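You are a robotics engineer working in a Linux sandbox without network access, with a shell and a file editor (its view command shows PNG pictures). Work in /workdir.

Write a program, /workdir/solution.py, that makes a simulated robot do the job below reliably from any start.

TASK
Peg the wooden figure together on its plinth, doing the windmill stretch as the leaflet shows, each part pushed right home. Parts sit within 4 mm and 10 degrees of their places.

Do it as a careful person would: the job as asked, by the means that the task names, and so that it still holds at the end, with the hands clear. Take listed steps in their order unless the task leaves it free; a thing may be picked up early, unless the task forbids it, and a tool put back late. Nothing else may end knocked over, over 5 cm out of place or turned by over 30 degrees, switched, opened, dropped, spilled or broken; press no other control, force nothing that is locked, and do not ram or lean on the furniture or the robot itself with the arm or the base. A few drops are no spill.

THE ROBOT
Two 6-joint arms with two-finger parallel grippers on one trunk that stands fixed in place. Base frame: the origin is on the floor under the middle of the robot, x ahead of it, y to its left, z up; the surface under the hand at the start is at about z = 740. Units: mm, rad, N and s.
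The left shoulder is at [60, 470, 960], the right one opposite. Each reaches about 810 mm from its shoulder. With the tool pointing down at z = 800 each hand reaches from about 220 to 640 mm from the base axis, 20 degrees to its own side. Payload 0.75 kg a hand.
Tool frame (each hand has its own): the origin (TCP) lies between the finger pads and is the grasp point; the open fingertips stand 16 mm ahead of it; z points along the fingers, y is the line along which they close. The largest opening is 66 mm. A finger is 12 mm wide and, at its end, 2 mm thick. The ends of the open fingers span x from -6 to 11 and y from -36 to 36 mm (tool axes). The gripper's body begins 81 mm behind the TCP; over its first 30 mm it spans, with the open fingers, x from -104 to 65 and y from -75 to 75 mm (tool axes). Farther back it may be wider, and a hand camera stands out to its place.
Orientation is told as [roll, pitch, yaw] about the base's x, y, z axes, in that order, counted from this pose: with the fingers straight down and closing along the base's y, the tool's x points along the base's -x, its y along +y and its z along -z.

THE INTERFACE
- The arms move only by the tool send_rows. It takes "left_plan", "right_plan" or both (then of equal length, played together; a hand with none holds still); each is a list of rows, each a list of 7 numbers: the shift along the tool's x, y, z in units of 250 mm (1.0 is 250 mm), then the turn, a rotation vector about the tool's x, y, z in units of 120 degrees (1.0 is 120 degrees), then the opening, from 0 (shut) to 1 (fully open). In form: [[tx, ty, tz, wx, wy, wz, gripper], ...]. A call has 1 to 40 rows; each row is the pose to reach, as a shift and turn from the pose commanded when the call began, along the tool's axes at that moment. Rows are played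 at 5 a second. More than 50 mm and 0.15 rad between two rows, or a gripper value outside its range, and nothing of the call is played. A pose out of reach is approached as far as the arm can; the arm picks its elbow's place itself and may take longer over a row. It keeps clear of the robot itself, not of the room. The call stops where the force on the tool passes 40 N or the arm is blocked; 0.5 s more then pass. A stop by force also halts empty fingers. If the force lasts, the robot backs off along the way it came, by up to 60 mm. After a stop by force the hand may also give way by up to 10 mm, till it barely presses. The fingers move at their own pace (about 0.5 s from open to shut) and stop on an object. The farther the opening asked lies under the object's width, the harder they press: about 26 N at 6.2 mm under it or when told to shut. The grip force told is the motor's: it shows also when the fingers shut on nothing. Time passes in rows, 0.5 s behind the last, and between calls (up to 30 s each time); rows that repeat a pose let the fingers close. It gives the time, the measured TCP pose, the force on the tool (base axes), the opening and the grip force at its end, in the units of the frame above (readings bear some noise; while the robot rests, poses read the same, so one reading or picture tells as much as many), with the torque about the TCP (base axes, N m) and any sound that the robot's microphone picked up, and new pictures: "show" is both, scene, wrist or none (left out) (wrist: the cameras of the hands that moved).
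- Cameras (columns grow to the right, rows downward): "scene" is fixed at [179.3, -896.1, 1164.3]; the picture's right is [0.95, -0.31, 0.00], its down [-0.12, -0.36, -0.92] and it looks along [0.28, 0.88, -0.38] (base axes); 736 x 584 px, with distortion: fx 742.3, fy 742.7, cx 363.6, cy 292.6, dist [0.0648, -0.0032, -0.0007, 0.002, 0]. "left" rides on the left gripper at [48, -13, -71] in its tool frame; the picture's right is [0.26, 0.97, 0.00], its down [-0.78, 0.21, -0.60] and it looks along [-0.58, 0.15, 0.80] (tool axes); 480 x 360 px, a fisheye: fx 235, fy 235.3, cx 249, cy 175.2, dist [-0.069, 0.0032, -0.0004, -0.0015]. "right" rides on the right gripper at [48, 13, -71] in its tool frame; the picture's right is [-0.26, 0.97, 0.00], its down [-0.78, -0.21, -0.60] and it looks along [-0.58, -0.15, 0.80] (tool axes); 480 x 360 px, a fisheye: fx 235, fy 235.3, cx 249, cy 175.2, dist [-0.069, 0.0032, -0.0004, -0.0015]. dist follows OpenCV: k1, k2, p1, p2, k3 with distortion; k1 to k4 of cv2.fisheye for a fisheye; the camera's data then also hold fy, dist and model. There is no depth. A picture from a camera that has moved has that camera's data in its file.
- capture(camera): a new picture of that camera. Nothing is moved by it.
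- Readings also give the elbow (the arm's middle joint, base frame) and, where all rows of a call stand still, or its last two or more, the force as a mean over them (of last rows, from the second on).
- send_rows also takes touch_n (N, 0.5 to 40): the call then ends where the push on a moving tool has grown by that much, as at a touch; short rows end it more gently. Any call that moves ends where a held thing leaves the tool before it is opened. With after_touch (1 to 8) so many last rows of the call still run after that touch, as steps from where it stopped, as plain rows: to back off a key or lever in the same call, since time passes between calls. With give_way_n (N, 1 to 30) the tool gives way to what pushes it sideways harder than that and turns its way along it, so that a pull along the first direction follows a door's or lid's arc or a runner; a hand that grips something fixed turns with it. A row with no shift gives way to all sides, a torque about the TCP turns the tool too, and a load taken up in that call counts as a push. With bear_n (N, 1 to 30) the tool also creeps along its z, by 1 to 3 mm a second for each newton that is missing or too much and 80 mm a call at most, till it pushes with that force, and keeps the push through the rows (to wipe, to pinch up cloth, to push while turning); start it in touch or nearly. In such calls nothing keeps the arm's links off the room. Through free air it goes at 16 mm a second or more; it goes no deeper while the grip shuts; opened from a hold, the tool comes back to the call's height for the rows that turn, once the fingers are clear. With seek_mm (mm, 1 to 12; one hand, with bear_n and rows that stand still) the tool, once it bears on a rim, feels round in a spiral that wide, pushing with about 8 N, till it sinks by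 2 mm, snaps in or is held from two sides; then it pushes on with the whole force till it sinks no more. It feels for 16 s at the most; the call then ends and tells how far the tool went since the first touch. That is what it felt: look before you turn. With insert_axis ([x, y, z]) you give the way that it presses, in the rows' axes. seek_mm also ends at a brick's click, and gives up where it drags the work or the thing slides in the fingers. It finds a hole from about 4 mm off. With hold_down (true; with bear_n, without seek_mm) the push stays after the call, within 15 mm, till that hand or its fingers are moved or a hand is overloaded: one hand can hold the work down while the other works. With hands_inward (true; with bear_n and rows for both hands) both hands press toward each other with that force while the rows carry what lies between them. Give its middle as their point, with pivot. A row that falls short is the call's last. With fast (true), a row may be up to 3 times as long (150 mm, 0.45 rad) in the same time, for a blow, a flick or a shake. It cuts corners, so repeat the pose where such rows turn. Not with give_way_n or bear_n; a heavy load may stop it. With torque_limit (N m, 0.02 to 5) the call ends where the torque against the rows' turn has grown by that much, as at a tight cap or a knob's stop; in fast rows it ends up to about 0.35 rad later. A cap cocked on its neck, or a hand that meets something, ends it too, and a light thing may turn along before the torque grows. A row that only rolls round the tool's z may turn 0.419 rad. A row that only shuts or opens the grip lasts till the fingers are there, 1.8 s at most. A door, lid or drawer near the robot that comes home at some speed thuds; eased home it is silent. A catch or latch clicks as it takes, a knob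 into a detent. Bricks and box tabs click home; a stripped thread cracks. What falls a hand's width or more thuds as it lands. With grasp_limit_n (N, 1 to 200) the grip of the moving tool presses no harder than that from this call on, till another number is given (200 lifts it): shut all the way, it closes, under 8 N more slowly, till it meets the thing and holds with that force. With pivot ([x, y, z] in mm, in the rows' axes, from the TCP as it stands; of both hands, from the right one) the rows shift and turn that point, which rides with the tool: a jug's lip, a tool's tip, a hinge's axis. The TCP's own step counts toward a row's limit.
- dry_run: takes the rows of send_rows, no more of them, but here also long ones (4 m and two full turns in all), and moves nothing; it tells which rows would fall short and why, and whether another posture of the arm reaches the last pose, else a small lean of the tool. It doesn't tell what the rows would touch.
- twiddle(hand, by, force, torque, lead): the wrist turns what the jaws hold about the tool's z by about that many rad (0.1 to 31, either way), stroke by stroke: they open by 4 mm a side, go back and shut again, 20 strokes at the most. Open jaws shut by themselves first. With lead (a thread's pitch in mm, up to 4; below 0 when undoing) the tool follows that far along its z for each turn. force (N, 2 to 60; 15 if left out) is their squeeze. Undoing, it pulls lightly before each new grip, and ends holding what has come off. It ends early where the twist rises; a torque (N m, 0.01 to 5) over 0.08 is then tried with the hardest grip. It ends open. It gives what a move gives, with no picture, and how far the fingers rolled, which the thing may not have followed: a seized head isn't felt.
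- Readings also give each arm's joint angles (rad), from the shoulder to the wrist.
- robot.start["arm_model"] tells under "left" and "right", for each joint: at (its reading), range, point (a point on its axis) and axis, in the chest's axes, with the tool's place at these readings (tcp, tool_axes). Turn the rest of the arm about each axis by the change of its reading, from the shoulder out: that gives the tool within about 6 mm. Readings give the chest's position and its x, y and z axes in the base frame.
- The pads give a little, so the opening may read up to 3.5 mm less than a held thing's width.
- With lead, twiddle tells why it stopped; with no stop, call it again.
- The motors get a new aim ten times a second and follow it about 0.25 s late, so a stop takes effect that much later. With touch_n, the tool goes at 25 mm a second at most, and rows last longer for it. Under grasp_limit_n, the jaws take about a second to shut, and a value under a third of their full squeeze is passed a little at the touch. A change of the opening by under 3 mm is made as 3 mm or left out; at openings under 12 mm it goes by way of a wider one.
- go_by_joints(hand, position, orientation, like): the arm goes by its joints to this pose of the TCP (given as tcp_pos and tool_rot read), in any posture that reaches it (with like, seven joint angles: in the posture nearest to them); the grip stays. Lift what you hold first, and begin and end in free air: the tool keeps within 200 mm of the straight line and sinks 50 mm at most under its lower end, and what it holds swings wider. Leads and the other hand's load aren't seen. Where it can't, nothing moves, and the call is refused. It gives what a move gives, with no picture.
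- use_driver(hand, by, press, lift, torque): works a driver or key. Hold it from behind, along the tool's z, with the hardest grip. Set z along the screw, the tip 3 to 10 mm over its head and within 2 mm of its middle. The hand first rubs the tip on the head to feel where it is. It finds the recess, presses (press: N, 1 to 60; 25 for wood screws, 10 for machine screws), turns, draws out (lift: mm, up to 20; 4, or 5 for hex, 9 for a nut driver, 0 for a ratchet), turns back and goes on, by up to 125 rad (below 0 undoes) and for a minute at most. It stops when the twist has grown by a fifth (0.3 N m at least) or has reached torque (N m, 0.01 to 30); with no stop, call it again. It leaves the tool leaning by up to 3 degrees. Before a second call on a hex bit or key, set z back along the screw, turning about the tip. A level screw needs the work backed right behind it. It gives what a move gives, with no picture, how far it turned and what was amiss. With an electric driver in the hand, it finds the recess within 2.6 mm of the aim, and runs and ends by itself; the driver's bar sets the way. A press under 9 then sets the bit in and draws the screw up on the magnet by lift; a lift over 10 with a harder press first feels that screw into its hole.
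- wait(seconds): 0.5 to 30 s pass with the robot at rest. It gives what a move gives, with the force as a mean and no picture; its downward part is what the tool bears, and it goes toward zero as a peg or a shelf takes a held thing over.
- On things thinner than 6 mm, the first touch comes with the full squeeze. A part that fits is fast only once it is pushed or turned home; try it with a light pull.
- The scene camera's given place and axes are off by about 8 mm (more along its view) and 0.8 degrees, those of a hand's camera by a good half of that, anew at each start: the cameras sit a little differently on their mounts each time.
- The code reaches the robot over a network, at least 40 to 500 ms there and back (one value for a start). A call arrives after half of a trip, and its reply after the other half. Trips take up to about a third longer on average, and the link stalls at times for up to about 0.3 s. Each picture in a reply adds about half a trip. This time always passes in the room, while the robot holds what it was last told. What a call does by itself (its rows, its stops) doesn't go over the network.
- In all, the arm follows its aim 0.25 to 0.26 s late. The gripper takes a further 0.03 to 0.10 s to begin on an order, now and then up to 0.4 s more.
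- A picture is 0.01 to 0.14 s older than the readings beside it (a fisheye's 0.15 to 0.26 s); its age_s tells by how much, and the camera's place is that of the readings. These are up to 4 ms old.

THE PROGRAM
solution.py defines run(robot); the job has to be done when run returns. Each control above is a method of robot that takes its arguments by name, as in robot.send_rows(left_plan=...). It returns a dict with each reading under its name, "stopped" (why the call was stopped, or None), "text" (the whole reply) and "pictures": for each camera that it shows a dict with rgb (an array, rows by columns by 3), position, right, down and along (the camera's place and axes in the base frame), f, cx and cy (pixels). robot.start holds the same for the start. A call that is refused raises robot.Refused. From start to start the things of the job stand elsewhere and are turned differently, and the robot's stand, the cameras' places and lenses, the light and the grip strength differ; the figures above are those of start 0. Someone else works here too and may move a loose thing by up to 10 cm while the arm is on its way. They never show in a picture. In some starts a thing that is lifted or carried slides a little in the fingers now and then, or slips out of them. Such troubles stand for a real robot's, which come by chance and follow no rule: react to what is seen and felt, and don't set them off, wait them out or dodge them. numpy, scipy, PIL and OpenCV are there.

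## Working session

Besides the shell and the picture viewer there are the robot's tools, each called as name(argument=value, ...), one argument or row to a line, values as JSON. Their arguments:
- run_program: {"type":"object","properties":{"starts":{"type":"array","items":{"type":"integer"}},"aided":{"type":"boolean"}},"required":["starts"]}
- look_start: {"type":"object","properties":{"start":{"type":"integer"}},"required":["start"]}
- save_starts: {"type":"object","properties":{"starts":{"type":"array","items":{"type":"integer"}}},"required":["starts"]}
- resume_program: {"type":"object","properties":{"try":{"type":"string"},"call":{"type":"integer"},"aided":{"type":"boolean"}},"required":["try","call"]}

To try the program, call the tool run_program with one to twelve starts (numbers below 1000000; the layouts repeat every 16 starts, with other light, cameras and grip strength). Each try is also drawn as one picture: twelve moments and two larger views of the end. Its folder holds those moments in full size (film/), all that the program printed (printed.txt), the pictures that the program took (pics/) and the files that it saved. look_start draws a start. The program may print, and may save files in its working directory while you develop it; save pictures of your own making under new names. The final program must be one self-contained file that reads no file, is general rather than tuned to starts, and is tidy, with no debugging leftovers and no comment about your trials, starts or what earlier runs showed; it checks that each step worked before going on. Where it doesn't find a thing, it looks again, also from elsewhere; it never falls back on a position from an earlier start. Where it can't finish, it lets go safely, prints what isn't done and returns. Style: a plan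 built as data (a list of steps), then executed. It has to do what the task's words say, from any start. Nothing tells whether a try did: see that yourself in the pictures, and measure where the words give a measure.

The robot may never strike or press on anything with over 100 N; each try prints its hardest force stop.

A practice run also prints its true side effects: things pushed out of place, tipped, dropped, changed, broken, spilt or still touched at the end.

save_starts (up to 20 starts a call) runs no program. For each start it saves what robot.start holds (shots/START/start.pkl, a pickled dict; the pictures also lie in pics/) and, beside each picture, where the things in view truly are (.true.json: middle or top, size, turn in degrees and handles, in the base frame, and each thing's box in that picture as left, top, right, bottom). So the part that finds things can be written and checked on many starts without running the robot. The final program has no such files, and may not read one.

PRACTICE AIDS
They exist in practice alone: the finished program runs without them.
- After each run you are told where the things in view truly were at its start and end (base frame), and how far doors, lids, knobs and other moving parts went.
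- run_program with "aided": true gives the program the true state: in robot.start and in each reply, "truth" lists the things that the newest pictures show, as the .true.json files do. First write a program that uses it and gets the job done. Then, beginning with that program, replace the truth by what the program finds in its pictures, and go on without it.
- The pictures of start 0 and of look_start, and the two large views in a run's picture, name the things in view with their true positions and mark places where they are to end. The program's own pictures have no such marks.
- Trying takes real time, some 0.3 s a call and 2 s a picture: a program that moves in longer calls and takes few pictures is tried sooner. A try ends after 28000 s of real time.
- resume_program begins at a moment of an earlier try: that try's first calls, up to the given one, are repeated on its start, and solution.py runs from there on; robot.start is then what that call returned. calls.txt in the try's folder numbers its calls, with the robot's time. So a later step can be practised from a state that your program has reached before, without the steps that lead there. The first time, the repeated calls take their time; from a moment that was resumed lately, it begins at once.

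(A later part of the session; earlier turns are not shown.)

```bash
cd /workdir; cat dev/kit.py dev/belief.py dev/arm.py
```

```text
from cam import *

# ---------------------------------------------------------------- the kit and the hands, as shapes

# A part's frame lies in the mouth of its hole (between the two of the hip block), with z up the hole.
PEG_LENGTH = 11
BOARD_THICKNESS = 9
BOARD_MIDDLE, BOARD_HALF = np.array([25, 0]), np.array([170, 300])
STUBS = [(15, 260), (15, -250), (5, -150), (-75, 150), (-75, -250), (-85, 245), (-90, -150),
         (140, 265), (150, -255), (50, 175), (140, -112), (140, -178)]
ALONG_X = frame(R=np.array([[0, 0, 1], [1, 0, 0], [0, 1, 0.0]]))


def peg(z, at=(0, 0)):
    return lathe([(z, 3.9), (z + 10.1, 3.9), (z + 10.9, 3.1)], WOOD, frame([*at, 0]), 16)


def limb(levels, radii, colours):
    return lathe(list(zip(levels, radii)), colours)


def board_lofts():
    slab = Loft([-BOARD_THICKNESS, -0.8, 0], [oblong(*BOARD_HALF, BOARD_MIDDLE)] * 3, [BROWN, GREEN])
    post = lathe([(0, 8.7), (60.5, 8.7)], WOOD, frame([150, 175, 0]), 16)
    stubs = [(*at, 0) for at in STUBS] + [(150, 175, 60.5)]
    return [slab, post] + [lathe([(0, 3.3), (6.4, 3.3)], WOOD, frame(at), 12) for at in stubs]


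def plinth_lofts():
    squares = [block(3.9, 3.9, 18, 29, WOOD, (55, y)) for y in (33, -33)]
    return [block(95, 75, 0, 15.3, BROWN), block(85, 65, 15.3, 18.1, BLACK), peg(18, (-45, 0))] + squares


def shoe_lofts():
    sole, ankle = oval(31.1, 15, 2.7, (-14, 0)), oval(12.2, 11.5, 2.7, (0.5, 0))
    return [Loft([0, 4.2, 12.6, 24], [sole, sole, sole, ankle], [WHITE, BLUE, BLUE]), peg(24)]


def hip_lofts():
    halves = [(21.9, 53.9), (22.1, 54.9), (22.6, 55.5), (22.9, 54.6), (21.4, 50.7), (20.1, 44.3)]
    return [Loft([0, 4, 12, 22, 30, 34.3], [oval(a, b, 3.2, count=48) for a, b in halves], BLACK), peg(34)]


def trunk_lofts():
    def body(sections, power):
        outlines = [oval(half, (top - low) / 2, power, (0, (top + low) / 2), 48) for _, half, low, top in sections]
        return Loft([section[0] for section in sections], outlines, NAVY, ALONG_X)

    chest = body([(-22.6, 9.5, 44.4, 71.3), (-18, 21.8, 22.8, 90.7), (-6, 25, 17, 95.9), (10, 25.4, 18.6, 97.7),
                  (30, 27.5, 24.5, 95.8), (50, 30.3, 30.1, 93.8), (73.8, 39.9, 40.4, 93)], 3.3)
    seat = body([(73, 40.7, 60.1, 90.8), (85, 41.4, 60.4, 90.8), (100, 40.9, 60.2, 88.1), (110, 38.5, 60.4, 84.2),
                 (118, 35.3, 60.4, 79.8), (124.9, 25.3, 60.4, 68.3)], 4.3)
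    neck = ALONG_X @ frame([0, 57.4, 0])
    return [chest, seat, limb([0, 20, 87, 106.2], [15.5, 17, 18.3, 15.8], NAVY), peg(106),
            lathe([(-28.8, 7.7), (-22, 7.7)], WOOD, neck, 16), lathe([(-44.8, 4), (-28.8, 4)], WOOD, neck, 16)]


def finger_lofts(side):
    sections = [(-70, -18.8, 17.3, 9.5, 24.8), (-52, -23.3, 22.8, 6.8, 27.6), (-48, -25.3, 26.5, 6.5, 27.3),
                (-43, -25.1, 26.3, 6.6, 26.1), (-38, -22.6, 24.8, 5.9, 24.7), (-33, -20.6, 20.9, 5.3, 23),
                (-25, -17.2, 16.6, 4.3, 21.2), (-10, -12.2, 13.5, 2.9, 14.8), (3, -7.2, 11, 1.5, 8.7),
                (16, -1.6, 8.8, -0.4, 2.1)]
    outlines = [oblong((x1 - x0) / 2, (y1 - y0) / 2, ((x0 + x1) / 2, side * (y0 + y1) / 2))
                for _, x0, x1, y0, y1 in sections]
    return [Loft([section[0] for section in sections], outlines, BLACK)]


SHAPES = {
    'board': Shape(board_lofts(), 4, 3),
    'plinth': Shape(plinth_lofts(), 2, 1.5),
    'shoe': Shape(shoe_lofts()),
    'shin': Shape([limb([0, 12, 28, 44, 56, 66.2], [10.3, 10.4, 13, 15.6, 14.5, 13.4], WOOD), peg(66)]),
    'thigh': Shape([limb([0, 12, 26, 42, 58, 70.2], [13.9, 15.2, 17, 19.1, 20.3, 20.2], BLACK), peg(70)]),
    'hip block': Shape(hip_lofts()),
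    'pegged arm': Shape([limb([0, 4, 12, 20, 28, 34, 46, 58, 68, 78, 88, 100, 114, 126, 134.3],
                              [13.1, 14.2, 14, 12.2, 8.7, 8, 9.3, 11, 11.1, 9.7, 10.2, 11.7, 12.8, 12.4, 12.3],
                              WOOD), peg(134)]),
    'trunk': Shape(trunk_lofts(), 2, 1.5),
    'wristband arm': Shape([limb([0, 10, 24, 38, 50, 62, 76, 86.6, 92.6, 95, 101, 107, 114, 121, 126, 128],
                                 [11.9, 12.4, 12.6, 11.1, 9.6, 11, 10, 8.8, 8, 7.6, 9.5, 11.8, 11.3, 9.7, 6.5, 3.6],
                                 [WOOD] * 7 + [BLACK] + [WOOD] * 7)]),
    'head': Shape([limb([0, 4, 10, 16, 24, 28, 34, 40, 45, 52, 57, 60, 62],
                        [7.7, 13.7, 18.1, 20.5, 21.3, 20.8, 19.5, 16.7, 12.1, 10.2, 9.9, 7.8, 4.1],
                        [WOOD] * 4 + [HAIR] * 8)]),
    'finger +': Shape(finger_lofts(1)),
    'finger -': Shape(finger_lofts(-1)),
}
ROUND = {'shin', 'thigh', 'pegged arm', 'wristband arm', 'head'}
from kit import *

# ---------------------------------------------------------------- what is known, and how well


def doubt(mm, rad):
    return np.r_[np.broadcast_to(mm, 3), np.broadcast_to(rad, 3)].astype(float)


class Belief:
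    """One joint Gaussian over the errors of the arms, the cameras and the things."""

    def __init__(self):
        self.covariance, self.members = np.zeros((0, 0)), []

    def enrol(self, member, deviations):
        start = len(self.covariance)
        self.covariance = np.pad(self.covariance, (0, len(deviations)))
        self.members.append(member)
        slots = slice(start, len(self.covariance))
        self.fade(slots, 0, deviations)
        return slots

    def fade(self, slots, share, deviations):
        """Keeps a share of what is known of these errors, and adds new ones."""
        self.covariance[slots] *= share
        self.covariance[:, slots] *= share
        self.covariance[slots, slots] += np.diag(np.square(deviations) + 1e-10)

    def link(self, view, thing):
        """How the errors nudge a thing against the camera of a view."""
        return thing.jacobian() - lever(thing.pose[:3, 3] - view.pose[:3, 3]) @ view.camera.jacobian()

    def absorb(self, views, things, blockers, reach=24):
        """Fits everything to the edges that the views show of the things; gives the last traces."""
        prior, moved = np.linalg.inv(self.covariance), np.zeros(len(self.covariance))
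        pairs = [(view, thing, self.link(view, thing)) for view in views for thing in things if view.covers(thing)]
        traces, information = [], prior
        for round_number in range(8):
            traces = [Trace(view, thing, blockers, link @ self.covariance @ link.T, reach) for view, thing, link in pairs]
            for sharpness in (0.8, 0.5, 0.35, 0.25):
                information, gradient = prior.copy(), prior @ moved
                for trace, (_, _, link) in zip(traces, pairs):
                    weight, pull = trace.evidence(sharpness)
                    information += link.T @ weight @ link
                    gradient += link.T @ pull
                step = -np.linalg.solve(information, gradient)
                moved += step
                for member in self.members:
                    member.correct(step[member.slots])
                for view in views:
                    view.pose = view.camera.pose
            widest = max([trace.reach for trace in traces], default=0)
            if widest <= 3 and round_number:
                break
            reach = max(3, int(widest * 0.62))
        covariance = np.linalg.inv(information)
        self.covariance = (covariance + covariance.T) / 2
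        return traces


class Thing:
    """A frame, with or without a shape, at an uncertain place on its carrier (the room if None)."""

    def __init__(self, belief, kind, place, deviations=None, carrier=None):
        self.belief, self.kind, self.shape = belief, kind, SHAPES.get(kind)
        self.place, self.carrier = place, carrier
        self.slots = None if deviations is None else belief.enrol(self, deviations)

    @property
    def pose(self):
        return self.place if self.carrier is None else self.carrier.pose @ self.place

    def put(self, carrier, pose, deviations):
        """Forgets what was known: the thing is about at this pose, and rides on this carrier from now on."""
        self.carrier, self.place = carrier, inverse(carrier.pose) @ pose
        self.belief.fade(self.slots, 0, deviations)

    def loosen(self, deviations):
        self.belief.fade(self.slots, 1, deviations)

    def correct(self, step):
        self.place = nudged(self.place, step)

    def jacobian(self):
        outer, J = np.eye(4), np.zeros((6, len(self.belief.covariance)))
        if self.carrier is not None:
            outer = self.carrier.pose
            J = lever(outer[:3, :3] @ self.place[:3, 3]) @ self.carrier.jacobian()
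        if self.slots is not None:
            J[:, self.slots] = np.kron(np.eye(2), outer[:3, :3])
        return J

    def hides(self, points, eye):
        back = inverse(self.pose)
        return self.shape.hides(carry(back, points), carry(back, eye))

    def distance(self, points):
        return self.shape.distance(carry(inverse(self.pose), points))

    @property
    def middle(self):
        return carry(self.pose, self.shape.centre)
from belief import *

# ---------------------------------------------------------------- the arms

UPPER_ARM, UPPER_ARM_BEND, FOREARM, HAND_LENGTH = 305.85, 0.196, 300.0, 199.74
FULL_OPENING = 66.0
JOINT_SIGNS = {'left': np.array([-1, 1, 1, -1, 1, -1]), 'right': np.ones(6)}
# One posture family, kept off the straight elbow and the straight wrist.
JOINT_LOW, JOINT_HIGH = np.array([[-2.9, -1.3, 0.58, -2.85, 0.25, -2.9], [2.9, 1.15, 2.85, 2.85, 2.05, 2.9]])
# How far friction lets each joint trail its aim.
PLAY = np.array([0.002, 0.018, 0.008, 0.004, 0.003, 0.005])
# How hard each joint pushes, in N mm for each radian that it trails.
STIFFNESS = np.array([130, 250, 300, 38, 85, 10]) * 1000.0


def linkage(q):
    """Tool frame, elbow, wrist and joint axes for joint angles, counted from the shoulder."""
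    q = np.moveaxis(np.asarray(q, float), -1, 0)
    waist = rot_z(q[0])
    elbow = (waist @ rot_y(q[1] + UPPER_ARM_BEND))[..., 2] * UPPER_ARM
    forearm = waist @ rot_y(q[1] + q[2]) @ rot_z(q[3])
    wrist = elbow + forearm[..., 2] * FOREARM
    R = forearm @ rot_y(q[4]) @ rot_z(q[5])
    axes = [waist[..., 2], waist[..., 1], waist[..., 1], forearm[..., 2], forearm[..., 1], R[..., 2]]
    return frame(wrist + R[..., 2] * HAND_LENGTH, R), elbow, wrist, axes


def linkage_angles(tool):
    """The joint angles that give these tool frames, counted from the shoulder; NaN out of reach."""
    x, y, z = np.moveaxis(tool[..., :3, 3] - tool[..., :3, 2] * HAND_LENGTH, -1, 0)
    far = np.sqrt(x * x + y * y + z * z)
    with np.errstate(invalid='ignore'):
        rise = np.arccos((UPPER_ARM ** 2 + far ** 2 - FOREARM ** 2) / (2 * UPPER_ARM * far))
        bend = np.arccos((far ** 2 - UPPER_ARM ** 2 - FOREARM ** 2) / (2 * UPPER_ARM * FOREARM))
    waist, shoulder = np.arctan2(y, x), np.arctan2(np.hypot(x, y), z) - rise - UPPER_ARM_BEND
    elbow = bend + UPPER_ARM_BEND
    M = np.swapaxes(rot_z(waist) @ rot_y(shoulder + elbow), -1, -2) @ tool[..., :3, :3]
    return np.stack([waist, shoulder, elbow, np.arctan2(M[..., 1, 2], M[..., 0, 2]),
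                     np.arccos(np.clip(M[..., 2, 2], -1, 1)), np.arctan2(M[..., 2, 1], -M[..., 2, 0])], -1)


def joint_slopes(q):
    """How each joint nudges the tool."""
    tool, elbow, wrist, axes = linkage(q)
    points = np.array([np.zeros(3), np.zeros(3), elbow, elbow, wrist, wrist])
    return np.c_[np.cross(axes, tool[:3, 3] - points), axes].T


def joint_margin(q):
    """How far the joints stay inside their range; negative outside it or out of reach."""
    return np.nan_to_num(np.minimum(q - JOINT_LOW, JOINT_HIGH - q), nan=-9).min(-1)


def stride(a, b):
    """The way from one frame to another, in millimetres of shift and radians of turn."""
    step = gap(b, a)
    return np.linalg.norm(step[:3]), np.linalg.norm(step[3:])


def subdivided(path, mm, rad):
    """The joint path after its first point, in steps of at most this much shift and turn of the tool."""
    steps = []
    for a, b in zip(path[:-1], path[1:]):
        tools = linkage(np.linspace(a, b, 7))[0]
        shift, angle = 6 * np.max([stride(*pair) for pair in zip(tools[:-1], tools[1:])], 0)
        count = int(np.ceil(max(shift / mm, angle / rad, np.abs(b - a).max() / (1.5 * rad), 1e-6)))
        steps.extend(np.linspace(a, b, count + 1)[1:])
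    return np.array(steps)


def balls_in(x, y, z, radius):
    """Balls that fill a box."""
    spans = [np.linspace(a + radius, b - radius, int(np.ceil((b - a - 2 * radius) / (1.3 * radius))) + 1)
             for a, b in (x, y, z)]
    centres = np.stack(np.meshgrid(*spans), -1).reshape(-1, 3)
    return np.c_[centres, np.full(len(centres), 1.15 * radius)]


def thinned(points, spacing):
    return points[np.unique(np.rint(points / spacing), axis=0, return_index=True)[1]]


PALM = np.concatenate([balls_in((-24, 26), (-76, 76), (-100, -74), 13), balls_in((24, 64), (-24, 24), (-90, -68), 11),
                       balls_in((-104, 20), (-24, 24), (-137, -89), 24), balls_in((-32, 32), (-32, 32), (-225, -120), 32)])
FINGER = thinned(SHAPES['finger +'].points, 7)


def hand_balls(opening):
    finger = np.c_[FINGER + (0, opening / 2, 0), np.zeros(len(FINGER))]
    return np.concatenate([PALM, finger, finger * (1, -1, 1, 1)])


class Arm:
    """An arm with what is known of its errors: joint zeros, the shoulder's shift and lean, and a local rest."""

    LASTING = np.array([0.02, 0.02, 0.02, 0.045, 0.045, 0.045, 6, 6, 6, 0.008, 0.008])
    LOCAL = doubt(0.8, 0.002)

    def __init__(self, belief, hand, start):
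        self.belief, self.hand = belief, hand
        self.side = 1 if hand == 'left' else -1
        self.shoulder = start['chest position'] + np.array(start['arm_model'][hand]['point'][1])
        self.errors, self.slack = np.zeros(17), np.zeros(6)
        self.slots = belief.enrol(self, np.r_[self.LASTING, self.LOCAL])
        self.fingers = [Thing(belief, kind, np.eye(4), carrier=self) for kind in ('finger +', 'finger -')]
        self.q, self.held, self.parked, self.opening_asked = None, None, None, FULL_OPENING
        self.read(start)
        told = shifted(linkage(self.q)[0], self.shoulder)
        self.camera = Thing(belief, 'camera', inverse(told) @ told_pose(start['pictures'][hand]), doubt(3, 0.007), self)

    def read(self, reply):
        """Takes in the readings; the finer position reading makes up for the rounding of the joint angles."""
        q = np.delete(reply[self.hand + '_joint angles'], 2) * JOINT_SIGNS[self.hand]
        miss = reply[self.hand + '_tcp_pos'] - self.shoulder - linkage(q)[0][:3, 3]
        J = joint_slopes(q)[:3]
        q = q + J.T @ np.linalg.solve(J @ J.T + 150 ** 2 * np.eye(3), miss)
        if self.q is not None:
            shift, angle = stride(linkage(self.q)[0], linkage(q)[0])
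            share = np.exp(-(shift + 200 * angle) / 150)
            self.errors[11:] *= share
            self.belief.fade(slice(self.slots.stop - 6, self.slots.stop), share,
                             self.LOCAL * np.sqrt(1.02 - share ** 2))
        self.q, self.opening = q, reply[self.hand + '_gripper_width']
        self.force = np.array(reply.get(self.hand + '_mean force', reply[self.hand + '_wrist_force']))
        for finger, side in zip(self.fingers, (1, -1)):
            finger.place = frame([0, side * self.opening / 2, 0])
        self.correct(0)

    def correct(self, step):
        self.errors += step
        self.base = frame(self.shoulder + self.errors[6:9], turn([*self.errors[9:11], 0]))
        self.pose = self.pose_at(self.q)

    def jacobian(self):
        J = np.zeros((6, len(self.belief.covariance)))
        whole = lever(self.pose[:3, 3] - self.base[:3, 3])
        J[:, self.slots] = np.c_[joint_slopes(self.q + self.errors[:6]), whole[:, :5], np.eye(6)]
        return J

    def pose_at(self, q):
        return nudged(self.base @ linkage(q + self.errors[:6])[0], self.errors[11:])

    def joints_for(self, tool):
        return linkage_angles(inverse(self.base) @ nudged(tool, -self.errors[11:])) - self.errors[:6]

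    def balls(self, q, opening):
        """Centres and radii of balls that cover the hand and the links, for each posture."""
        _, elbow, wrist, _ = linkage(q + self.errors[:6])
        t = np.linspace(0, 1, 8)[:, None]
        links = np.concatenate([wrist[:, None] * (1 - t) + elbow[:, None] * t, elbow[:, None] * t], 1)
        hand = hand_balls(opening)
        return (np.concatenate([carry(self.base, links), carry(self.pose_at(q), hand[:, :3])], 1),
                np.r_[np.full(16, 42.0), hand[:, 3]])

    def aims(self, path):
        """The aims that lead the joints along a path in spite of their play, the present aim first."""
        at, aims = self.q, [self.q + self.slack]
        for q in path:
            moves = np.abs(q - at) > 0.0006
            self.slack = np.where(moves, PLAY * np.sign(q - at), self.slack)
            at = np.where(moves, q, at)
            aims.append(at + self.slack)
        return np.array(aims)

    def strain(self, force):
        """How far the joints' aims must lead for the tool to push with this force."""
        return joint_slopes(self.q)[:3].T @ force / STIFFNESS

    def rows(self, start, aims):
        steps = inverse(linkage(start)[0]) @ linkage(aims)[0]
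        return [[*(step[:3, 3] / 250), *(turn_of(step) / np.radians(120)), self.opening_asked / FULL_OPENING]
                for step in steps]
```

```bash
cd /workdir; cat dev/world.py dev/room.py dev/holds.py
```

```text
from arm import *

# ---------------------------------------------------------------- the robot and what it sees


class Trouble(Exception):
    """A step did not work as planned."""


class World:
    """The robot, its cameras and the kit, kept up to date from every reply and picture."""

    def __init__(self, robot):
        self.robot, self.belief, self.rng = robot, Belief(), np.random.default_rng(0)
        self.arms = {hand: Arm(self.belief, hand, robot.start) for hand in ('left', 'right')}
        self.cameras = {hand: arm.camera for hand, arm in self.arms.items()}
        self.cameras['scene'] = Thing(self.belief, 'camera', told_pose(robot.start['pictures']['scene']), doubt(8, 0.012))
        self.greens, self.things, self.traces, self.failed_grips = {}, [], [], []
        self.board = self.plinth = None

    def other(self, arm):
        return self.arms['left' if arm.hand == 'right' else 'right']

    def add(self, kind, carrier, pose, deviations):
        place = pose if carrier is None else inverse(carrier.pose) @ pose
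        self.things.append(Thing(self.belief, kind, place, deviations, carrier))
        return self.things[-1]

    def loose(self, kind=None):
        """The parts that lie about, neither held nor built in."""
        return [thing for thing in self.things[2:] if thing.carrier is self.board and kind in (None, thing.kind)]

    def view(self, name, picture=None, masked=True):
        """A picture of that camera, with the robot taken out of it."""
        if picture is None:
            picture = self.robot.capture(camera=name)['pictures'][name]
        view = View(picture, self.cameras[name], self.greens.get(name))
        for arm in self.arms.values():
            if arm.hand != name:
                centres, radii = arm.balls(arm.q[None], arm.opening)
                view.mask_balls(np.c_[centres[0], radii + 4][radii > 0])
            for finger in arm.fingers if masked else ():
                loft = finger.shape.lofts[0]
                for low, high in zip(loft.levels[:-1], loft.levels[1:]):
                    points = finger.shape.points[np.abs(finger.shape.points[:, 2] - (low + high) / 2) <= (high - low) / 2]
                    view.mask(carry(finger.pose, points), 2)
        return view

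    def absorb(self, views, reach=24):
        self.traces = self.belief.absorb(views, self.things, self.things, reach)
        return views

    def look(self, *names):
        self.board.loosen(doubt([0.05, 0.05, 0], [0, 0, 1e-4]))
        return self.absorb([self.view(name) for name in names])

    def seen(self, thing):
        """The share of the thing's edges that the last look found, and how many were in sight."""
        traces = [trace for trace in self.traces if trace.thing is thing]
        count = sum(len(trace.points) for trace in traces)
        return sum(trace.matches() for trace in traces) / max(count, 1), count

    def find_fingers(self, arm):
        """Learns how the hand's camera sits on its mount from where it sees the fingers."""
        view = self.view(arm.hand, masked=False)
        self.belief.absorb([view], arm.fingers, arm.fingers)

    def send(self, arm, rows, **options):
        reply = self.robot.send_rows(**{arm.hand + '_plan': rows}, **options)
        for each in self.arms.values():
            each.read(reply)
        return reply

    def play(self, arm, aims):
        """Sends the joint aims after the first, which is the present one; gives why the arm stopped early, if it did."""
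        for first in range(0, len(aims) - 1, 40):
            stopped = self.send(arm, arm.rows(aims[first], aims[first + 1:first + 41]))['stopped']
            if stopped:
                arm.slack = np.zeros(6)
                return stopped
        return None

    def move(self, arm, path, pace=30, rest=1, corners=False):
        """Leads the arm along a joint path at this many millimetres a row."""
        aims = arm.aims(subdivided(np.array([arm.q, *np.repeat(path, 1 + corners, 0)]), pace, pace / 250))
        if self.play(arm, np.concatenate([aims[:1], subdivided(aims, 45, 0.135), np.repeat(aims[-1:], rest, 0)])):
            raise Trouble(f'the {arm.hand} arm was stopped on its way')

    def line(self, arm, goal):
        """The joint path that takes the tool straight to the goal."""
        step = gap(goal, arm.pose)
        count = int(max(np.linalg.norm(step[:3]) / 10, np.linalg.norm(step[3:]) / 0.05)) + 1
        path = arm.joints_for(np.array([nudged(arm.pose, step * (i + 1) / count) for i in range(count)]))
        if joint_margin(path).min() < -0.13 or np.abs(np.diff([arm.q, *path], axis=0)).max() > 0.7:
            raise Trouble(f'the {arm.hand} arm cannot reach that far')
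        return path

    def glide(self, arm, goal, pace=12):
        self.move(arm, self.line(arm, goal), pace)

    def set_fingers(self, arm, opening, **options):
        arm.opening_asked = float(np.clip(opening, 0, FULL_OPENING))
        return self.send(arm, arm.rows(arm.q, np.array([arm.q] * 2)), **options)
from world import *

# ---------------------------------------------------------------- keeping clear

ROOMY, STAND_FRONT = 22, 190
SKINS = {kind: thinned(shape.points, 7) for kind, shape in SHAPES.items() if kind != 'board'}


def surroundings(world, points, slim):
    """Distance from the table, the leaflets behind the board, the things beside it and the robot's stand."""
    x, y, z = np.moveaxis(carry(inverse(world.board.pose), points), -1, 0)
    over_board = (np.abs(x - BOARD_MIDDLE[0]) < BOARD_HALF[0] + 3) & (np.abs(y - BOARD_MIDDLE[1]) < BOARD_HALF[1] + 3)
    ground = np.where(over_board, z, z + BOARD_THICKNESS)
    leaflets = 0.87 * (215 + 60 * slim + 0.55 * z - x)
    beside = np.maximum(y + 345 + 60 * slim, z - 45)
    stand = np.maximum(points[..., 0] - STAND_FRONT, points[..., 2] - 840)
    return np.minimum(np.minimum(ground, leaflets), np.minimum(beside, stand))


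def room_from(things, points, radii):
    """The least distance of each set of balls from these things."""
    room = np.full(points.shape[:-1], ROOMY + 5.0)
    for thing in things:
        local = carry(inverse(thing.pose), points)
        near = np.maximum(thing.shape.low - local, local - thing.shape.high).max(-1) - radii < ROOMY + 5
        if near.any():
            room[near] = np.minimum(room[near], thing.shape.distance(local[near]) - np.broadcast_to(radii, near.shape)[near])
    return room.min(-1)


def room_for(world, things, points, radii):
    return np.minimum((surroundings(world, points, radii == 0) - radii).min(-1), room_from(things, points, radii))


def standing(world, *but):
    """The things that no hand holds."""
    return [thing for thing in world.things if thing not in but and not isinstance(thing.carrier, Arm)]


def room_between(points, radii, others, other_radii):
    big, other_big = radii > 0, other_radii > 0
    others = np.concatenate([others[other_big], thinned(others[~other_big], 25)])
    other_radii = np.r_[other_radii[other_big], np.full(len(others) - other_big.sum(), 14)]
    keep = big | (np.arange(len(radii)) % 4 == 0)
    far = cdist(points[:, keep].reshape(-1, 3), others) - other_radii
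    return (far.min(1).reshape(len(points), -1) - radii[keep]).min(1)


def with_load(arm, q, opening, load):
    points, radii = arm.balls(q, opening)
    if load is not None:
        kind, grip = load
        points = np.concatenate([points, carry(arm.pose_at(q) @ grip, SKINS[kind])], 1)
        radii = np.r_[radii, np.zeros(len(SKINS[kind]))]
    return points, radii


def load_of(arm):
    return None if arm.held is None else (arm.held.kind, arm.held.place)


def room_of(world, arm, q):
    """The room that the arm and its load have in each posture, the other arm standing as it does."""
    other = world.other(arm)
    points, radii = with_load(arm, q, arm.opening, load_of(arm))
    others, other_radii = with_load(other, other.q[None], other.opening, load_of(other))
    return np.minimum(room_for(world, standing(world), points, radii), room_between(points, radii, others[0], other_radii) - 15)


# ---------------------------------------------------------------- routes

JOINT_REACH = np.array([600, 600, 450, 200, 230, 110])


def way_length(a, b):
    return np.linalg.norm((b - a) * JOINT_REACH, axis=-1)


def route(world, arm, goal):
    """Corners of a clear joint path to the goal; it may be tighter than usual only near its two ends."""
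    start, rng = arm.q, world.rng
    at_start, at_goal = room_of(world, arm, np.array([start, goal]))

    def is_clear(a, b):
        q = np.linspace(a, b, int(way_length(a, b) / 14) + 2)
        needed = np.minimum(at_start + 0.15 * way_length(q, start), at_goal + 0.15 * way_length(q, goal)) - 3
        needed = np.minimum(needed, ROOMY)
        return all((room_of(world, arm, q[i::3]) >= needed[i::3]).all() for i in range(min(3, len(q))))

    def ways_out(q):
        tool = arm.pose_at(q)
        shifts = [np.array([0, 0, up]) - back * tool[:3, 2] for back in (0, 50, 110) for up in (0, 50, 110, 190)]
        return [way for way in arm.joints_for(shifted(tool, np.array(shifts[1:]))) if joint_margin(way) > -0.05]

    nodes = [start, goal, *ways_out(start), *ways_out(goal)]
    checked = {}
    for extra in (0, 20, 40, 80, 120):
        centres = np.linspace(start, goal, 5)[rng.integers(5, size=extra * 2)] - (0, 0.35, 0, 0, 0, 0)
        fresh = np.clip(centres + rng.normal(size=centres.shape) * (0.3, 0.35, 0.4, 0.4, 0.4, 0.4), JOINT_LOW, JOINT_HIGH)
        if extra:
            nodes.extend(fresh[room_of(world, arm, fresh) > ROOMY][:extra])
        points = np.array(nodes)
        lengths = way_length(points[:, None], points) + 60
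        for _ in range(120):
            for pair, clear in checked.items():
                if not clear:
                    lengths[pair] = lengths[pair[::-1]] = np.inf
            far, before = dijkstra(lengths, indices=1, return_predecessors=True)
            if np.isinf(far[0]):
                break
            order = [0]
            while order[-1] != 1:
                order.append(before[order[-1]])
            for pair in zip(order[:-1], order[1:]):
                if pair not in checked:
                    checked[pair] = is_clear(*points[list(pair)])
                if not checked[pair]:
                    break
            else:
                return points[order[1:]]
    raise Trouble(f'there is no clear way for the {arm.hand} arm')


def travel(world, arm, goal):
    world.move(arm, route(world, arm, goal), 26 if arm.held else 36, rest=2, corners=True)
from room import *

# ---------------------------------------------------------------- ways to hold the parts

UP = np.array([0, 0, 1.0])
DOWN = np.diag([-1.0, 1, -1])
PAD, TIP = np.array([2, 0, 5]), np.array([3.6, 0, 12])
BACK, RISE = 50, 32


class Hold:
    """Where the tool stands in a part's frame, how wide the part is there, and how ill it suits pegging."""

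    def __init__(self, at, width, tilt, cost, heading=0, flip=False, pad=PAD):
        R = rot_z(np.radians(heading)) @ rot_y(-np.radians(tilt)) @ DOWN @ rot_z(np.pi * flip)
        self.tool, self.width, self.cost = frame(at - R @ pad, R), width, cost
        self.opening = min(FULL_OPENING, width + 18)
        self.tilt, self.flip, self.at = tilt, flip, at
        self.risk = 2 * flip + 4 * np.isinf(cost)


def holds_at(at, width, tilts, best, extra=0, heading=0):
    return [Hold(at, width, tilt, extra + abs(tilt - best) / 12 + 3 * flip, heading, flip)
            for tilt in tilts for flip in (False, True)]


def holds_by_peg(height, headings=(0,)):
    """Holds with the fingertips on the peg that a part has on top: good for carrying only."""
    return [Hold((0, 0, height + 8.2), 8, tilt, np.inf, heading, pad=TIP) for tilt in (10, 30, 45, 60) for heading in headings]


HOLDS = {
    'shoe': holds_at((-2, 0, 16.5), 29, range(-45, 46, 15), 35) + holds_by_peg(24, range(0, 360, 20)),
    'shin': holds_at((0, 0, 46), 31, range(0, 121, 15), 45) + holds_by_peg(66),
    'thigh': holds_at((0, 0, 48), 40, range(0, 121, 15), 45) + holds_by_peg(70),
    'hip block': holds_at((0, 0, 19), 46, range(0, 51, 10), 30, heading=90) + holds_by_peg(34, range(0, 180, 20)),
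    'pegged arm': holds_at((0, 0, 66), 22, range(45, 106, 15), 60) + holds_at((0, 0, 114), 26, range(15, 76, 15), 60, 3),
    'trunk': holds_at((36, 0, 68), 57, range(-45, 46, 15), 20),
    'wristband arm': holds_at((0, 0, 62), 22, range(45, 106, 15), 60),
    'head': holds_at((0, 0, 26), 42, range(0, 106, 15), 30),
}
RESTS = {kind: frame([0, 0, 7.45], rot_y(np.radians(28.85))) if kind == 'trunk' else np.eye(4) for kind in HOLDS}
SPINS = {kind: frame(R=rot_z(np.arange(count) * 2 * np.pi / count))
         for kind in HOLDS for count in [36 if kind in ROUND else 2 if kind == 'hip block' else 1]}


def reach_costs(arm, tools, way):
    """The postures for coming, holding and lifting at each of these tool frames, and how awkward they are."""
    shifts = [np.zeros(3), -tools[..., :3, 2] * BACK, way * RISE]
    q = arm.joints_for(np.stack([shifted(tools, shift) for shift in shifts], -3))
    margin = joint_margin(q).min(-1)
    costs = 20 * np.maximum(0, 0.3 - margin) + 0.5 * np.abs(q[..., 0, 3]) + 0.2 * np.abs(q[..., 0, 5])
    return q, np.where((margin > 0) & (np.ptp(q, axis=-2).max(-1) < 0.8), costs, np.inf)


def stance(world, things, arm, tools, opening, way, least=2):
    """The cost and the index of the best of these tool frames for taking or leaving a part among the things."""
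    q, costs = reach_costs(arm, tools, way)
    best = np.inf, None
    for i in np.argsort(costs):
        if costs[i] >= best[0]:
            break
        points, radii = arm.balls(np.concatenate([q[i], (q[i, :1] + q[i, 1:]) / 2]), opening)
        palm, fingers = radii > 0, points[:, radii == 0]
        room = room_for(world, things, points[:, palm], radii[palm]).min() - 3
        if room > least and room_for(world, things, fingers, 0).min() > least:
            room = min(room, room_for(world, things, fingers + 7 * UP, 0).min() + 3)
            best = min(best, (costs[i] + 10 * (max(0, 15 - room) / 12) ** 2, i), key=lambda found: found[0])
    return best


def free_rests(world, things, kind):
    """Poses in which such a part can stand on the board among the things, and how hemmed in it is there."""
    rest = shifted(RESTS[kind], -carry(RESTS[kind], SHAPES[kind].centre) * (1, 1, 0))
    turns = np.radians([0] if kind in ROUND else np.arange(0, 360 / len(SPINS[kind]), 20))
    spots = np.stack(np.meshgrid(np.arange(-125, 180, 20), np.arange(-280, 281, 20), 0), -1).reshape(-1, 1, 3)
    places = (frame(spots, rot_z(turns)) @ rest).reshape(-1, 4, 4)
    foot = thinned(SKINS[kind][carry(rest, SKINS[kind])[:, 2] < 9], 8)
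    low = carry(places, foot)[..., :2]
    inside = (BOARD_HALF - np.abs(low - BOARD_MIDDLE)).min((1, 2)) > 5
    poses = world.board.pose @ places[inside & (cdist(low.reshape(-1, 2), STUBS).reshape(len(low), -1).min(1) > 12)]
    room = room_from(things, carry(poses, thinned(SKINS[kind], 14) + 12 * UP), 0)
    room = np.minimum(room, room_from([thing for thing in things if thing is not world.board], carry(poses, foot), 0))
    return poses[room > 8], np.maximum(0, 16 - room[room > 8]) / 3


class Leg:
    """One carry: this arm takes the part by this hold and leaves it at the rest, or on its seat if that is None."""

    def __init__(self, part, arm, hold, spin, rest):
        self.part, self.arm, self.hold, self.spin, self.rest = part, arm, hold, spin, rest


def plan_carry(world, part, seat, now, later=None, avoid=()):
    """The cost and the legs of the best way to bring the part to its seat.

    It is taken from among the things of now. With later, it is first put by, away from the points to avoid,
    to be fetched from among those things.
    """
    grips = [(arm, hold) for arm in world.arms.values() for hold in HOLDS[part.kind]]
    around = now if later is None else now + [thing for thing in later if thing not in now]
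    rests, hemmed = free_rests(world, around, part.kind)
    poses = np.concatenate([[part.pose, seat], rests])
    ways = np.array([UP, seat[:3, 2]] + [UP] * len(rests))
    spins = SPINS[part.kind]
    costs = np.array([reach_costs(arm, poses[:, None] @ spins @ hold.tool, ways[:, None])[1].min(1) for arm, hold in grips])
    extras = np.zeros_like(costs) + [[hold.risk / 2] for _, hold in grips]
    extras[:, 0] += [6 * world.failed_grips.count(grip) for grip in grips]
    extras[:, 1] += [hold.cost for _, hold in grips]
    extras[:, 2:] += 5 + hemmed + np.maximum(0, 150 - cdist(rests[:, :3, 3], np.reshape(avoid, (-1, 3)))).sum(1) / 3
    chosen = {}
    for _ in range(1500):
        total, path = cheapest(costs + extras, later is not None)
        if np.isinf(total):
            break
        unchecked = [edge for edge in path[:1] + path[::-1] if edge not in chosen]
        if not unchecked:
            return total, [Leg(part, *grips[grip], spins[chosen[grip, start]], None if end == 1 else poses[end])
                           for (grip, start), (_, end) in zip(path[::2], path[1::2])]
        for grip, at in unchecked:
            arm, hold = grips[grip]
            things = now if at == 0 else around if at > 1 else later or now
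            costs[grip, at], chosen[grip, at] = stance(world, things, arm, poses[at] @ spins @ hold.tool, hold.opening, ways[at])
            if np.isinf(costs[grip, at]):
                break
    return np.inf, []


def cheapest(costs, by_a_rest):
    """The best path of (grip, pose) pairs from pose 0 to pose 1, through up to two of the other poses."""
    taken, history, best = costs[:, 0], [], (np.inf, [])
    for legs in range(1, 4 if costs.shape[1] > 2 else 2):
        if legs > 1:
            left = taken[:, None] + costs[:, 2:]
            again = left.min(0) + costs[:, 2:]
            history.append((left, again))
            taken = again.min(1)
        grip = np.argmin(taken + costs[:, 1])
        total, path = taken[grip] + costs[grip, 1], [(grip, 1)]
        for left, again in reversed(history):
            rest = np.argmin(again[grip])
            path = [(np.argmin(left[:, rest]), rest + 2), (grip, rest + 2)] + path
            grip = path[0][0]
        if total < best[0] and (legs > 1 or not by_a_rest):
            best = total, [(grip, 0)] + path
    return best
```

```bash
cd /workdir; cat dev/find.py
```

```text
from holds import *

# ---------------------------------------------------------------- finding the board

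BOARD_TOP = 749


def guess_board(views):
    """The rough frame of the kit board: a green oblong with the plinth's black mat on it, and how well it fits."""
    cell, height = 6, 18
    x, y = np.meshgrid(np.arange(-50, 1050, cell), np.arange(-800, 800, cell), indexing='ij')
    maps = []
    for colour, z in ((GREEN, 0), (BLACK, height)):
        points = np.dstack([x, y, np.full(x.shape, BOARD_TOP + z)])
        cells = [(view, view.cells(view.project(points))) for view in views]
        votes = sum((2 * view.chance[colour][at] - 1) * view.clear[at] for view, at in cells)
        maps.append((votes / np.maximum(1, sum(view.clear[at] for view, at in cells)) ** 0.5).astype(np.float32))
    offsets = np.dstack(np.meshgrid(*[np.arange(-68, 69) * cell] * 2, indexing='ij'))
    best = -np.inf, None
    for yaw in np.radians(np.arange(-180, 180, 5)):
        local = offsets @ rot_z(yaw)[:2, :2]
        beyond = (np.abs(local - BOARD_MIDDLE) - BOARD_HALF).max(-1)
        mat, plinth = (np.abs(local) < (85, 65)).all(-1), (np.abs(local) < (100, 80)).all(-1)
        green = np.where(beyond < 0, 1 - 2.0 * plinth, -0.5 * (beyond < 45))
        fit = (cv2.filter2D(maps[0], -1, green, borderType=cv2.BORDER_CONSTANT)
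               + cv2.filter2D(maps[1], -1, 2.0 * mat, borderType=cv2.BORDER_CONSTANT)) / (np.abs(green).sum() + 2 * mat.sum())
        at = np.unravel_index(np.argmax(fit), fit.shape)
        if fit[at] > best[0]:
            best = fit[at], frame([x[at], y[at], BOARD_TOP], rot_z(yaw))
    return best


# ---------------------------------------------------------------- finding the parts

STANDING = doubt([2.5, 2.5, 0.3], [0.004, 0.004, 0.08])
# How surely a part must have been seen: from afar, after one closer look, and after two.
SURE = (1.15, 1.0, 0.85)
SPECKS = {kind: SHAPES[kind].specks(64) for kind in HOLDS}
PAINTS = {kind: [colour for colour in TINTS if (colours == colour).mean() > 0.2] for kind, (_, _, colours) in SPECKS.items()}


class Clues:
    """How much each pixel of some views speaks for a part of each colour, given the things that are known."""

    def __init__(self, world, views, known):
        self.views, self.maps = views, []
        for view in views:
            gain, free = 2 * view.akin - 1, view.clear.astype(np.float32)
            for thing in known:
                if thing is world.board or not view.covers(thing):
                    continue
                inside = np.zeros_like(view.clear)
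                hull = cv2.convexHull(np.rint(view.project(carry(thing.pose, SKINS[thing.kind]))).astype(np.int32))
                cv2.fillConvexPoly(inside, hull, 1)
                inside = cv2.dilate(inside, np.ones((3, 3))) > 0
                if thing is world.plinth:
                    own = view.chance[[BLACK, BROWN, HAIR]][:, inside].sum(0)
                    gain[:, inside] = np.where(gain[:, inside] > 0, gain[:, inside] * (1 - own), gain[:, inside])
                else:
                    free[inside] *= np.clip(1 - 1.3 * view.akin[PAINTS[thing.kind] + [WOOD]][:, inside].max(0), 0, 1)
            self.maps.append((gain * free, free))

    def hint(self, kind, points):
        """How much the views agree that these points lie inside such a part."""
        votes = 0
        for view, (gain, _) in zip(self.views, self.maps):
            votes = votes + gain[PAINTS[kind]].max(0)[view.cells(view.project(points))]
        return votes

    def fit(self, kind, poses):
        """For each pose, up to 1: how well the part's colours fill its outline and end there."""
        points, normals, colours = SPECKS[kind]
        points, normals = carry(poses, points), normals @ np.swapaxes(poses[:, :3, :3], 1, 2)
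        total, seen = 0, 0.4
        for view, (gain, free) in zip(self.views, self.maps):
            eye = view.pose[:3, 3]
            pixel = np.linalg.norm(points[:, :1] - eye, axis=-1) / view.focal[0]
            facing = (unit(eye - points) * normals).sum(-1)
            share = np.where(facing > -0.1, 0.4 + facing, 0)
            share /= share.sum(1, keepdims=True)
            rim = np.maximum(0, 0.4 - np.abs(facing))
            inner = view.cells(view.project(points - normals * (0.5 + pixel)[..., None]))
            outer = view.cells(view.project(points + normals * (2 + 1.5 * pixel)[..., None]))
            spill = (rim * np.maximum(gain[(colours, *outer)], 0)).sum(1) / (rim.sum(1) + 0.1)
            weight = np.minimum(1, 1.2 / pixel[:, 0])
            total = total + weight * ((share * gain[(colours, *inner)]).sum(1) - 0.8 * spill)
            seen = seen + weight * (share * free[inner]).sum(1)
        return total / seen


def grounded(kind, places):
    """The places, in the board's frame, raised or lowered till the part touches the table, the board or the plinth."""
    points = carry(places, SPECKS[kind][0])
    on_board = (np.abs(points[..., :2] - BOARD_MIDDLE) < BOARD_HALF).all(-1)
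    on_plinth = (np.abs(points[..., :2]) < (88, 68)).all(-1)
    ground = np.where(on_plinth, 18, np.where(on_board, 0, -BOARD_THICKNESS))
    return shifted(places, (ground - points[..., 2]).max(1)[:, None] * UP)


def jostled(kind, poses, mm, rad, rng):
    """The poses, shifted and turned at random about the part's middle."""
    middles = carry(poses, SHAPES[kind].centre)
    R = Rotation.from_rotvec(rng.normal(size=middles.shape) * rad).as_matrix() @ poses[:, :3, :3]
    return frame(middles + rng.normal(size=middles.shape) * mm - R @ SHAPES[kind].centre, R)


def distinct(kind, poses, fits, count, apart):
    """Indices of the best poses, no two of them alike."""
    marks = carry(poses, [(0, 0, 0), (0, 0, 50), (0, 0, 0) if kind in ROUND else (40, 0, 0)]).reshape(len(poses), -1)
    chosen, fits = [], fits.copy()
    while len(chosen) < count and np.isfinite(fits.max()):
        chosen.append(np.argmax(fits))
        fits[np.linalg.norm(marks - marks[chosen[-1]], axis=1) < apart] = -np.inf
    return chosen


def guess_places(world, clues, kind):
    """A few likely poses of such a part, standing or lying anywhere on or beside the board."""
    rng, shape, count = world.rng, SHAPES[kind], 3000
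    postures = np.array([np.eye(3)] * 5 + [RESTS[kind][:3, :3], rot_x(np.pi)]
                        + [rot(angle) for rot in (rot_x, rot_y) for angle in (-np.pi / 2, np.pi / 2)])
    heights = np.array([-((shape.points - shape.centre) @ R[2]).min() for R in postures])
    spots = np.dstack(np.meshgrid(np.arange(-230, 310, 6), np.arange(-450, 451, 6), 0)) + heights[:, None, None, None] * UP
    points = carry(world.board.pose, spots.reshape(-1, 3))
    hints = np.where(points[:, 0] > STAND_FRONT + 30, clues.hint(kind, points), 0).reshape(spots.shape[:-1])
    odds = np.maximum(hints, 0.01).astype(float) ** 3
    odds /= ndimage.gaussian_filter(odds.mean(0), 5) ** 0.6 + 0.01
    picked = np.unravel_index(rng.choice(odds.size, count, p=odds.ravel() / odds.sum()), odds.shape)
    R = rot_z(rng.uniform(0, 2 * np.pi, count)) @ postures[picked[0]]
    places = grounded(kind, frame(spots[picked] - R @ shape.centre, R))
    for keep, size in ((40, 1), (24, 0.7), (14, 0.5), (8, 0.35), (6, 0.25), (4, 0.15), (3, 0)):
        places = places[distinct(kind, places, clues.fit(kind, world.board.pose @ places), keep, 25)]
        if size:
            many = np.repeat(places, 500 // len(places), 0)
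            rad = size * np.where(rng.random((len(many), 1)) < 0.5, (0, 0, 0.5), (0.3, 0.3, 0.3))
            places = np.concatenate([places, grounded(kind, jostled(kind, many, 6 * size, rad, rng))])
    return world.board.pose @ places


def trace_alone(views, kind, pose, deviations, known):
    """Fits one part to the edges in views whose cameras are settled; gives its pose and the share of edges found."""
    belief, views = Belief(), [copy.copy(view) for view in views]
    for view in views:
        view.camera = Thing(belief, 'camera', view.pose, doubt(0.3, 0.001))
    part = Thing(belief, kind, pose, deviations)
    traces = belief.absorb(views, [part], [*known, part], 8)
    return part.pose, sum(trace.matches() for trace in traces) / (sum(len(trace.points) for trace in traces) + 15)


def refit(world, views, part, mm, rad):
    """The pose near the believed one in which the part's colours fit the views best."""
    clues, poses = Clues(world, views, [thing for thing in world.things if thing is not part]), part.pose[None]
    for size in (1, 0.6, 0.4, 0.25, 0.15):
        many = np.repeat(poses, 600 // len(poses), 0)
        poses = np.concatenate([poses, jostled(part.kind, many, mm * size, rad * size, world.rng)])
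        poses = poses[distinct(part.kind, poses, clues.fit(part.kind, poses), 6, 4)]
    return poses[0]


def find_part(world, views, kind, known):
    """The best pose for one more such part, how surely it was seen, and how far that pose may be off."""
    clues, found = Clues(world, views, known), []
    for guess in guess_places(world, clues, kind):
        pose, edges = trace_alone(views, kind, guess, doubt(3, 0.1), known)
        deviations, place = doubt(3, 0.08), inverse(world.board.pose) @ pose
        if place[2, 2] > 0.97 and abs(place[2, 3]) < 6:
            upright = frame(place[:3, 3] * (1, 1, 0), rot_z(np.arctan2(place[1, 0], place[0, 0])))
            standing_pose, standing_edges = trace_alone(views, kind, world.board.pose @ upright, STANDING, known)
            if standing_edges > 0.9 * edges:
                pose, edges, deviations = standing_pose, standing_edges, STANDING
        found.append((edges + clues.fit(kind, pose[None])[0], pose, deviations))
    return max(found, key=lambda each: each[0])


# ---------------------------------------------------------------- looking about


def park(world, arm):
    """Takes the arm aside, to where it hides least of the board from the scene camera."""
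    if arm.parked is None:
        spots = np.array([(x, arm.side * y, z) for x, y in ((290, 470), (280, 560), (240, 630), (280, 380)) for z in (1040, 1130)])
        postures = arm.joints_for(frame(spots, DOWN))
        centres, radii = arm.balls(postures, FULL_OPENING)
        eye = world.cameras['scene'].pose[:3, 3]
        targets = [(x, y, z) for x in (-100, 25, 150) for y in (-250, -100, 0, 100, 250) for z in (20, 20 + 200 * (y == 0))]
        rays, centres = unit(carry(world.board.pose, targets) - eye), centres[:, radii > 0] - eye
        hidden = (np.linalg.norm(np.cross(centres[:, :, None], rays), axis=-1) < radii[radii > 0, None]).any(1).sum(1)
        arm.parked = postures[np.argmin(hidden + 0.3 * np.arange(len(spots)) + 99 * (joint_margin(postures) < 0))]
    if way_length(arm.q, arm.parked) > 40:
        travel(world, arm, arm.parked)


def vantage(world, arm, target, earlier, far):
    """A posture from which the hand's camera sees the target from about this far, and from a new side."""
    heading, slant, reach = (a.ravel() for a in np.meshgrid(np.radians(np.arange(0, 360, 15)), np.radians([15, 28, 40, 50]),
                                                            np.array([0.85, 1, 1.2]) * far))
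    ways = (rot_z(heading) @ rot_y(-slant)) @ -UP
    R = rot_z(heading) @ rot_y(0.3 - slant) @ DOWN
    eyes = target - ways * reach[:, None]
    postures = arm.joints_for(frame(eyes - R @ arm.camera.place[:3, 3], R))
    novelty = np.full(len(ways), 0.7)
    for eye in earlier:
        novelty = np.minimum(novelty, np.linalg.norm(ways - unit(target - eye), axis=1))
    costs = (way_length(arm.q, postures) / 4000 + np.abs(reach / far - 1) / 2 + np.abs(slant - 0.6) / 3
             + np.abs(postures[:, [3, 5]]).sum(1) / 12 - novelty)
    usable = np.flatnonzero(joint_margin(postures) > 0.05)
    for i in usable[np.argsort(costs[usable])]:
        if room_of(world, arm, postures[i:i + 1])[0] >= ROOMY:
            return postures[i]
    return None


def look_over(world, arm, targets, far=360, earlier=()):
    """Views of each of these places from the hand's camera; the belief is corrected by what they show."""
    views = []
    arm.opening_asked = FULL_OPENING
    for target in targets:
        posture = vantage(world, arm, target, [view.pose[:3, 3] for view in [*earlier, *views]], far)
        if posture is not None:
            travel(world, arm, posture)
            views += world.look(arm.hand)
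    return views


def locate(world, kind, views, sweeps):
    """Adds one more part of this kind to the world; looks closer at what may be one, and then at the sweeps."""
    sweeps, visited = list(sweeps), []
    while True:
        sure, pose, deviations = find_part(world, views, kind, standing(world))
        middle = carry(pose, SHAPES[kind].centre)
        visits = sum(np.linalg.norm(middle - place) < 50 for place in visited)
        if sure > SURE[min(visits, 2)]:
            return world.add(kind, world.board, pose, deviations)
        if sure > 0.6 and visits < 2 and len(visited) < 6:
            visited.append(middle)
            target, far = middle, 240
        elif sweeps:
            target, far = carry(world.board.pose, sweeps.pop(0)), 320
        else:
            return None
        arm = min(world.arms.values(), key=lambda each: np.linalg.norm(each.shoulder - target))
        park(world, world.other(arm))
        views += look_over(world, arm, [target], far, views)


SWEEPS = [(x, y, 20) for x in (-110, 130) for y in (-230, 0, 230)] + [(0, -380, 10), (0, 380, 10)]
# The parts of the kit, the large ones first, so that none is taken for a smaller one.
STOCK = ['trunk', 'hip block', 'pegged arm', 'wristband arm', 'thigh', 'thigh', 'shin', 'shin', 'head', 'shoe', 'shoe']


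def missing(world):
    kinds = list(STOCK)
    for thing in world.things[2:]:
        kinds.remove(thing.kind)
    return kinds


def take_stock(world, views, near=None):
    """Finds the parts whose places are not known, looking near this point of the board first."""
    sweeps = SWEEPS if near is None else sorted(SWEEPS, key=lambda sweep: np.linalg.norm(sweep - near))
    for kind in missing(world):
        sure, pose, deviations = find_part(world, views, kind, standing(world))
        if sure > SURE[0]:
            world.add(kind, world.board, pose, deviations)
    for kind in missing(world):
        locate(world, kind, views, sweeps)


def find_board(world):
    """Finds the board and the plinth; where the first pictures do not show them, from other places."""
    pictures = world.robot.start['pictures']
    for y in (250, 450, 120, None):
        views = [world.view(name, pictures.get(name)) for name in world.cameras]
        fit, pose = guess_board(views)
        if fit > 0.25:
            world.board = world.add('board', None, pose, doubt([18, 18, 3], [1e-4, 1e-4, 0.05]))
            world.plinth = world.add('plinth', world.board, pose, doubt([2, 2, 0.1], [1e-4, 1e-4, 0.02]))
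            return world.absorb(views, 30)
        if y is None:
            raise Trouble('the kit board is not to be seen')
        for arm in world.arms.values():
            world.glide(arm, frame([290, arm.side * y, 1080], DOWN), 30)
        pictures = {}


def survey(world):
    """Looks the board over with every camera and finds the parts."""
    for arm in world.arms.values():
        world.find_fingers(arm)
    find_board(world)
    views = []
    for arm in world.arms.values():
        park(world, world.other(arm))
        views += look_over(world, arm, carry(world.board.pose, [(x, arm.side * y, 20) for x, y in ((-40, 190), (50, 190), (-30, 0))]))
    park(world, arm)
    views += world.look('scene')
    for name, camera in world.cameras.items():
        world.greens[name] = np.median([view.green for view in views if view.camera is camera], 0)
    take_stock(world, views)
```

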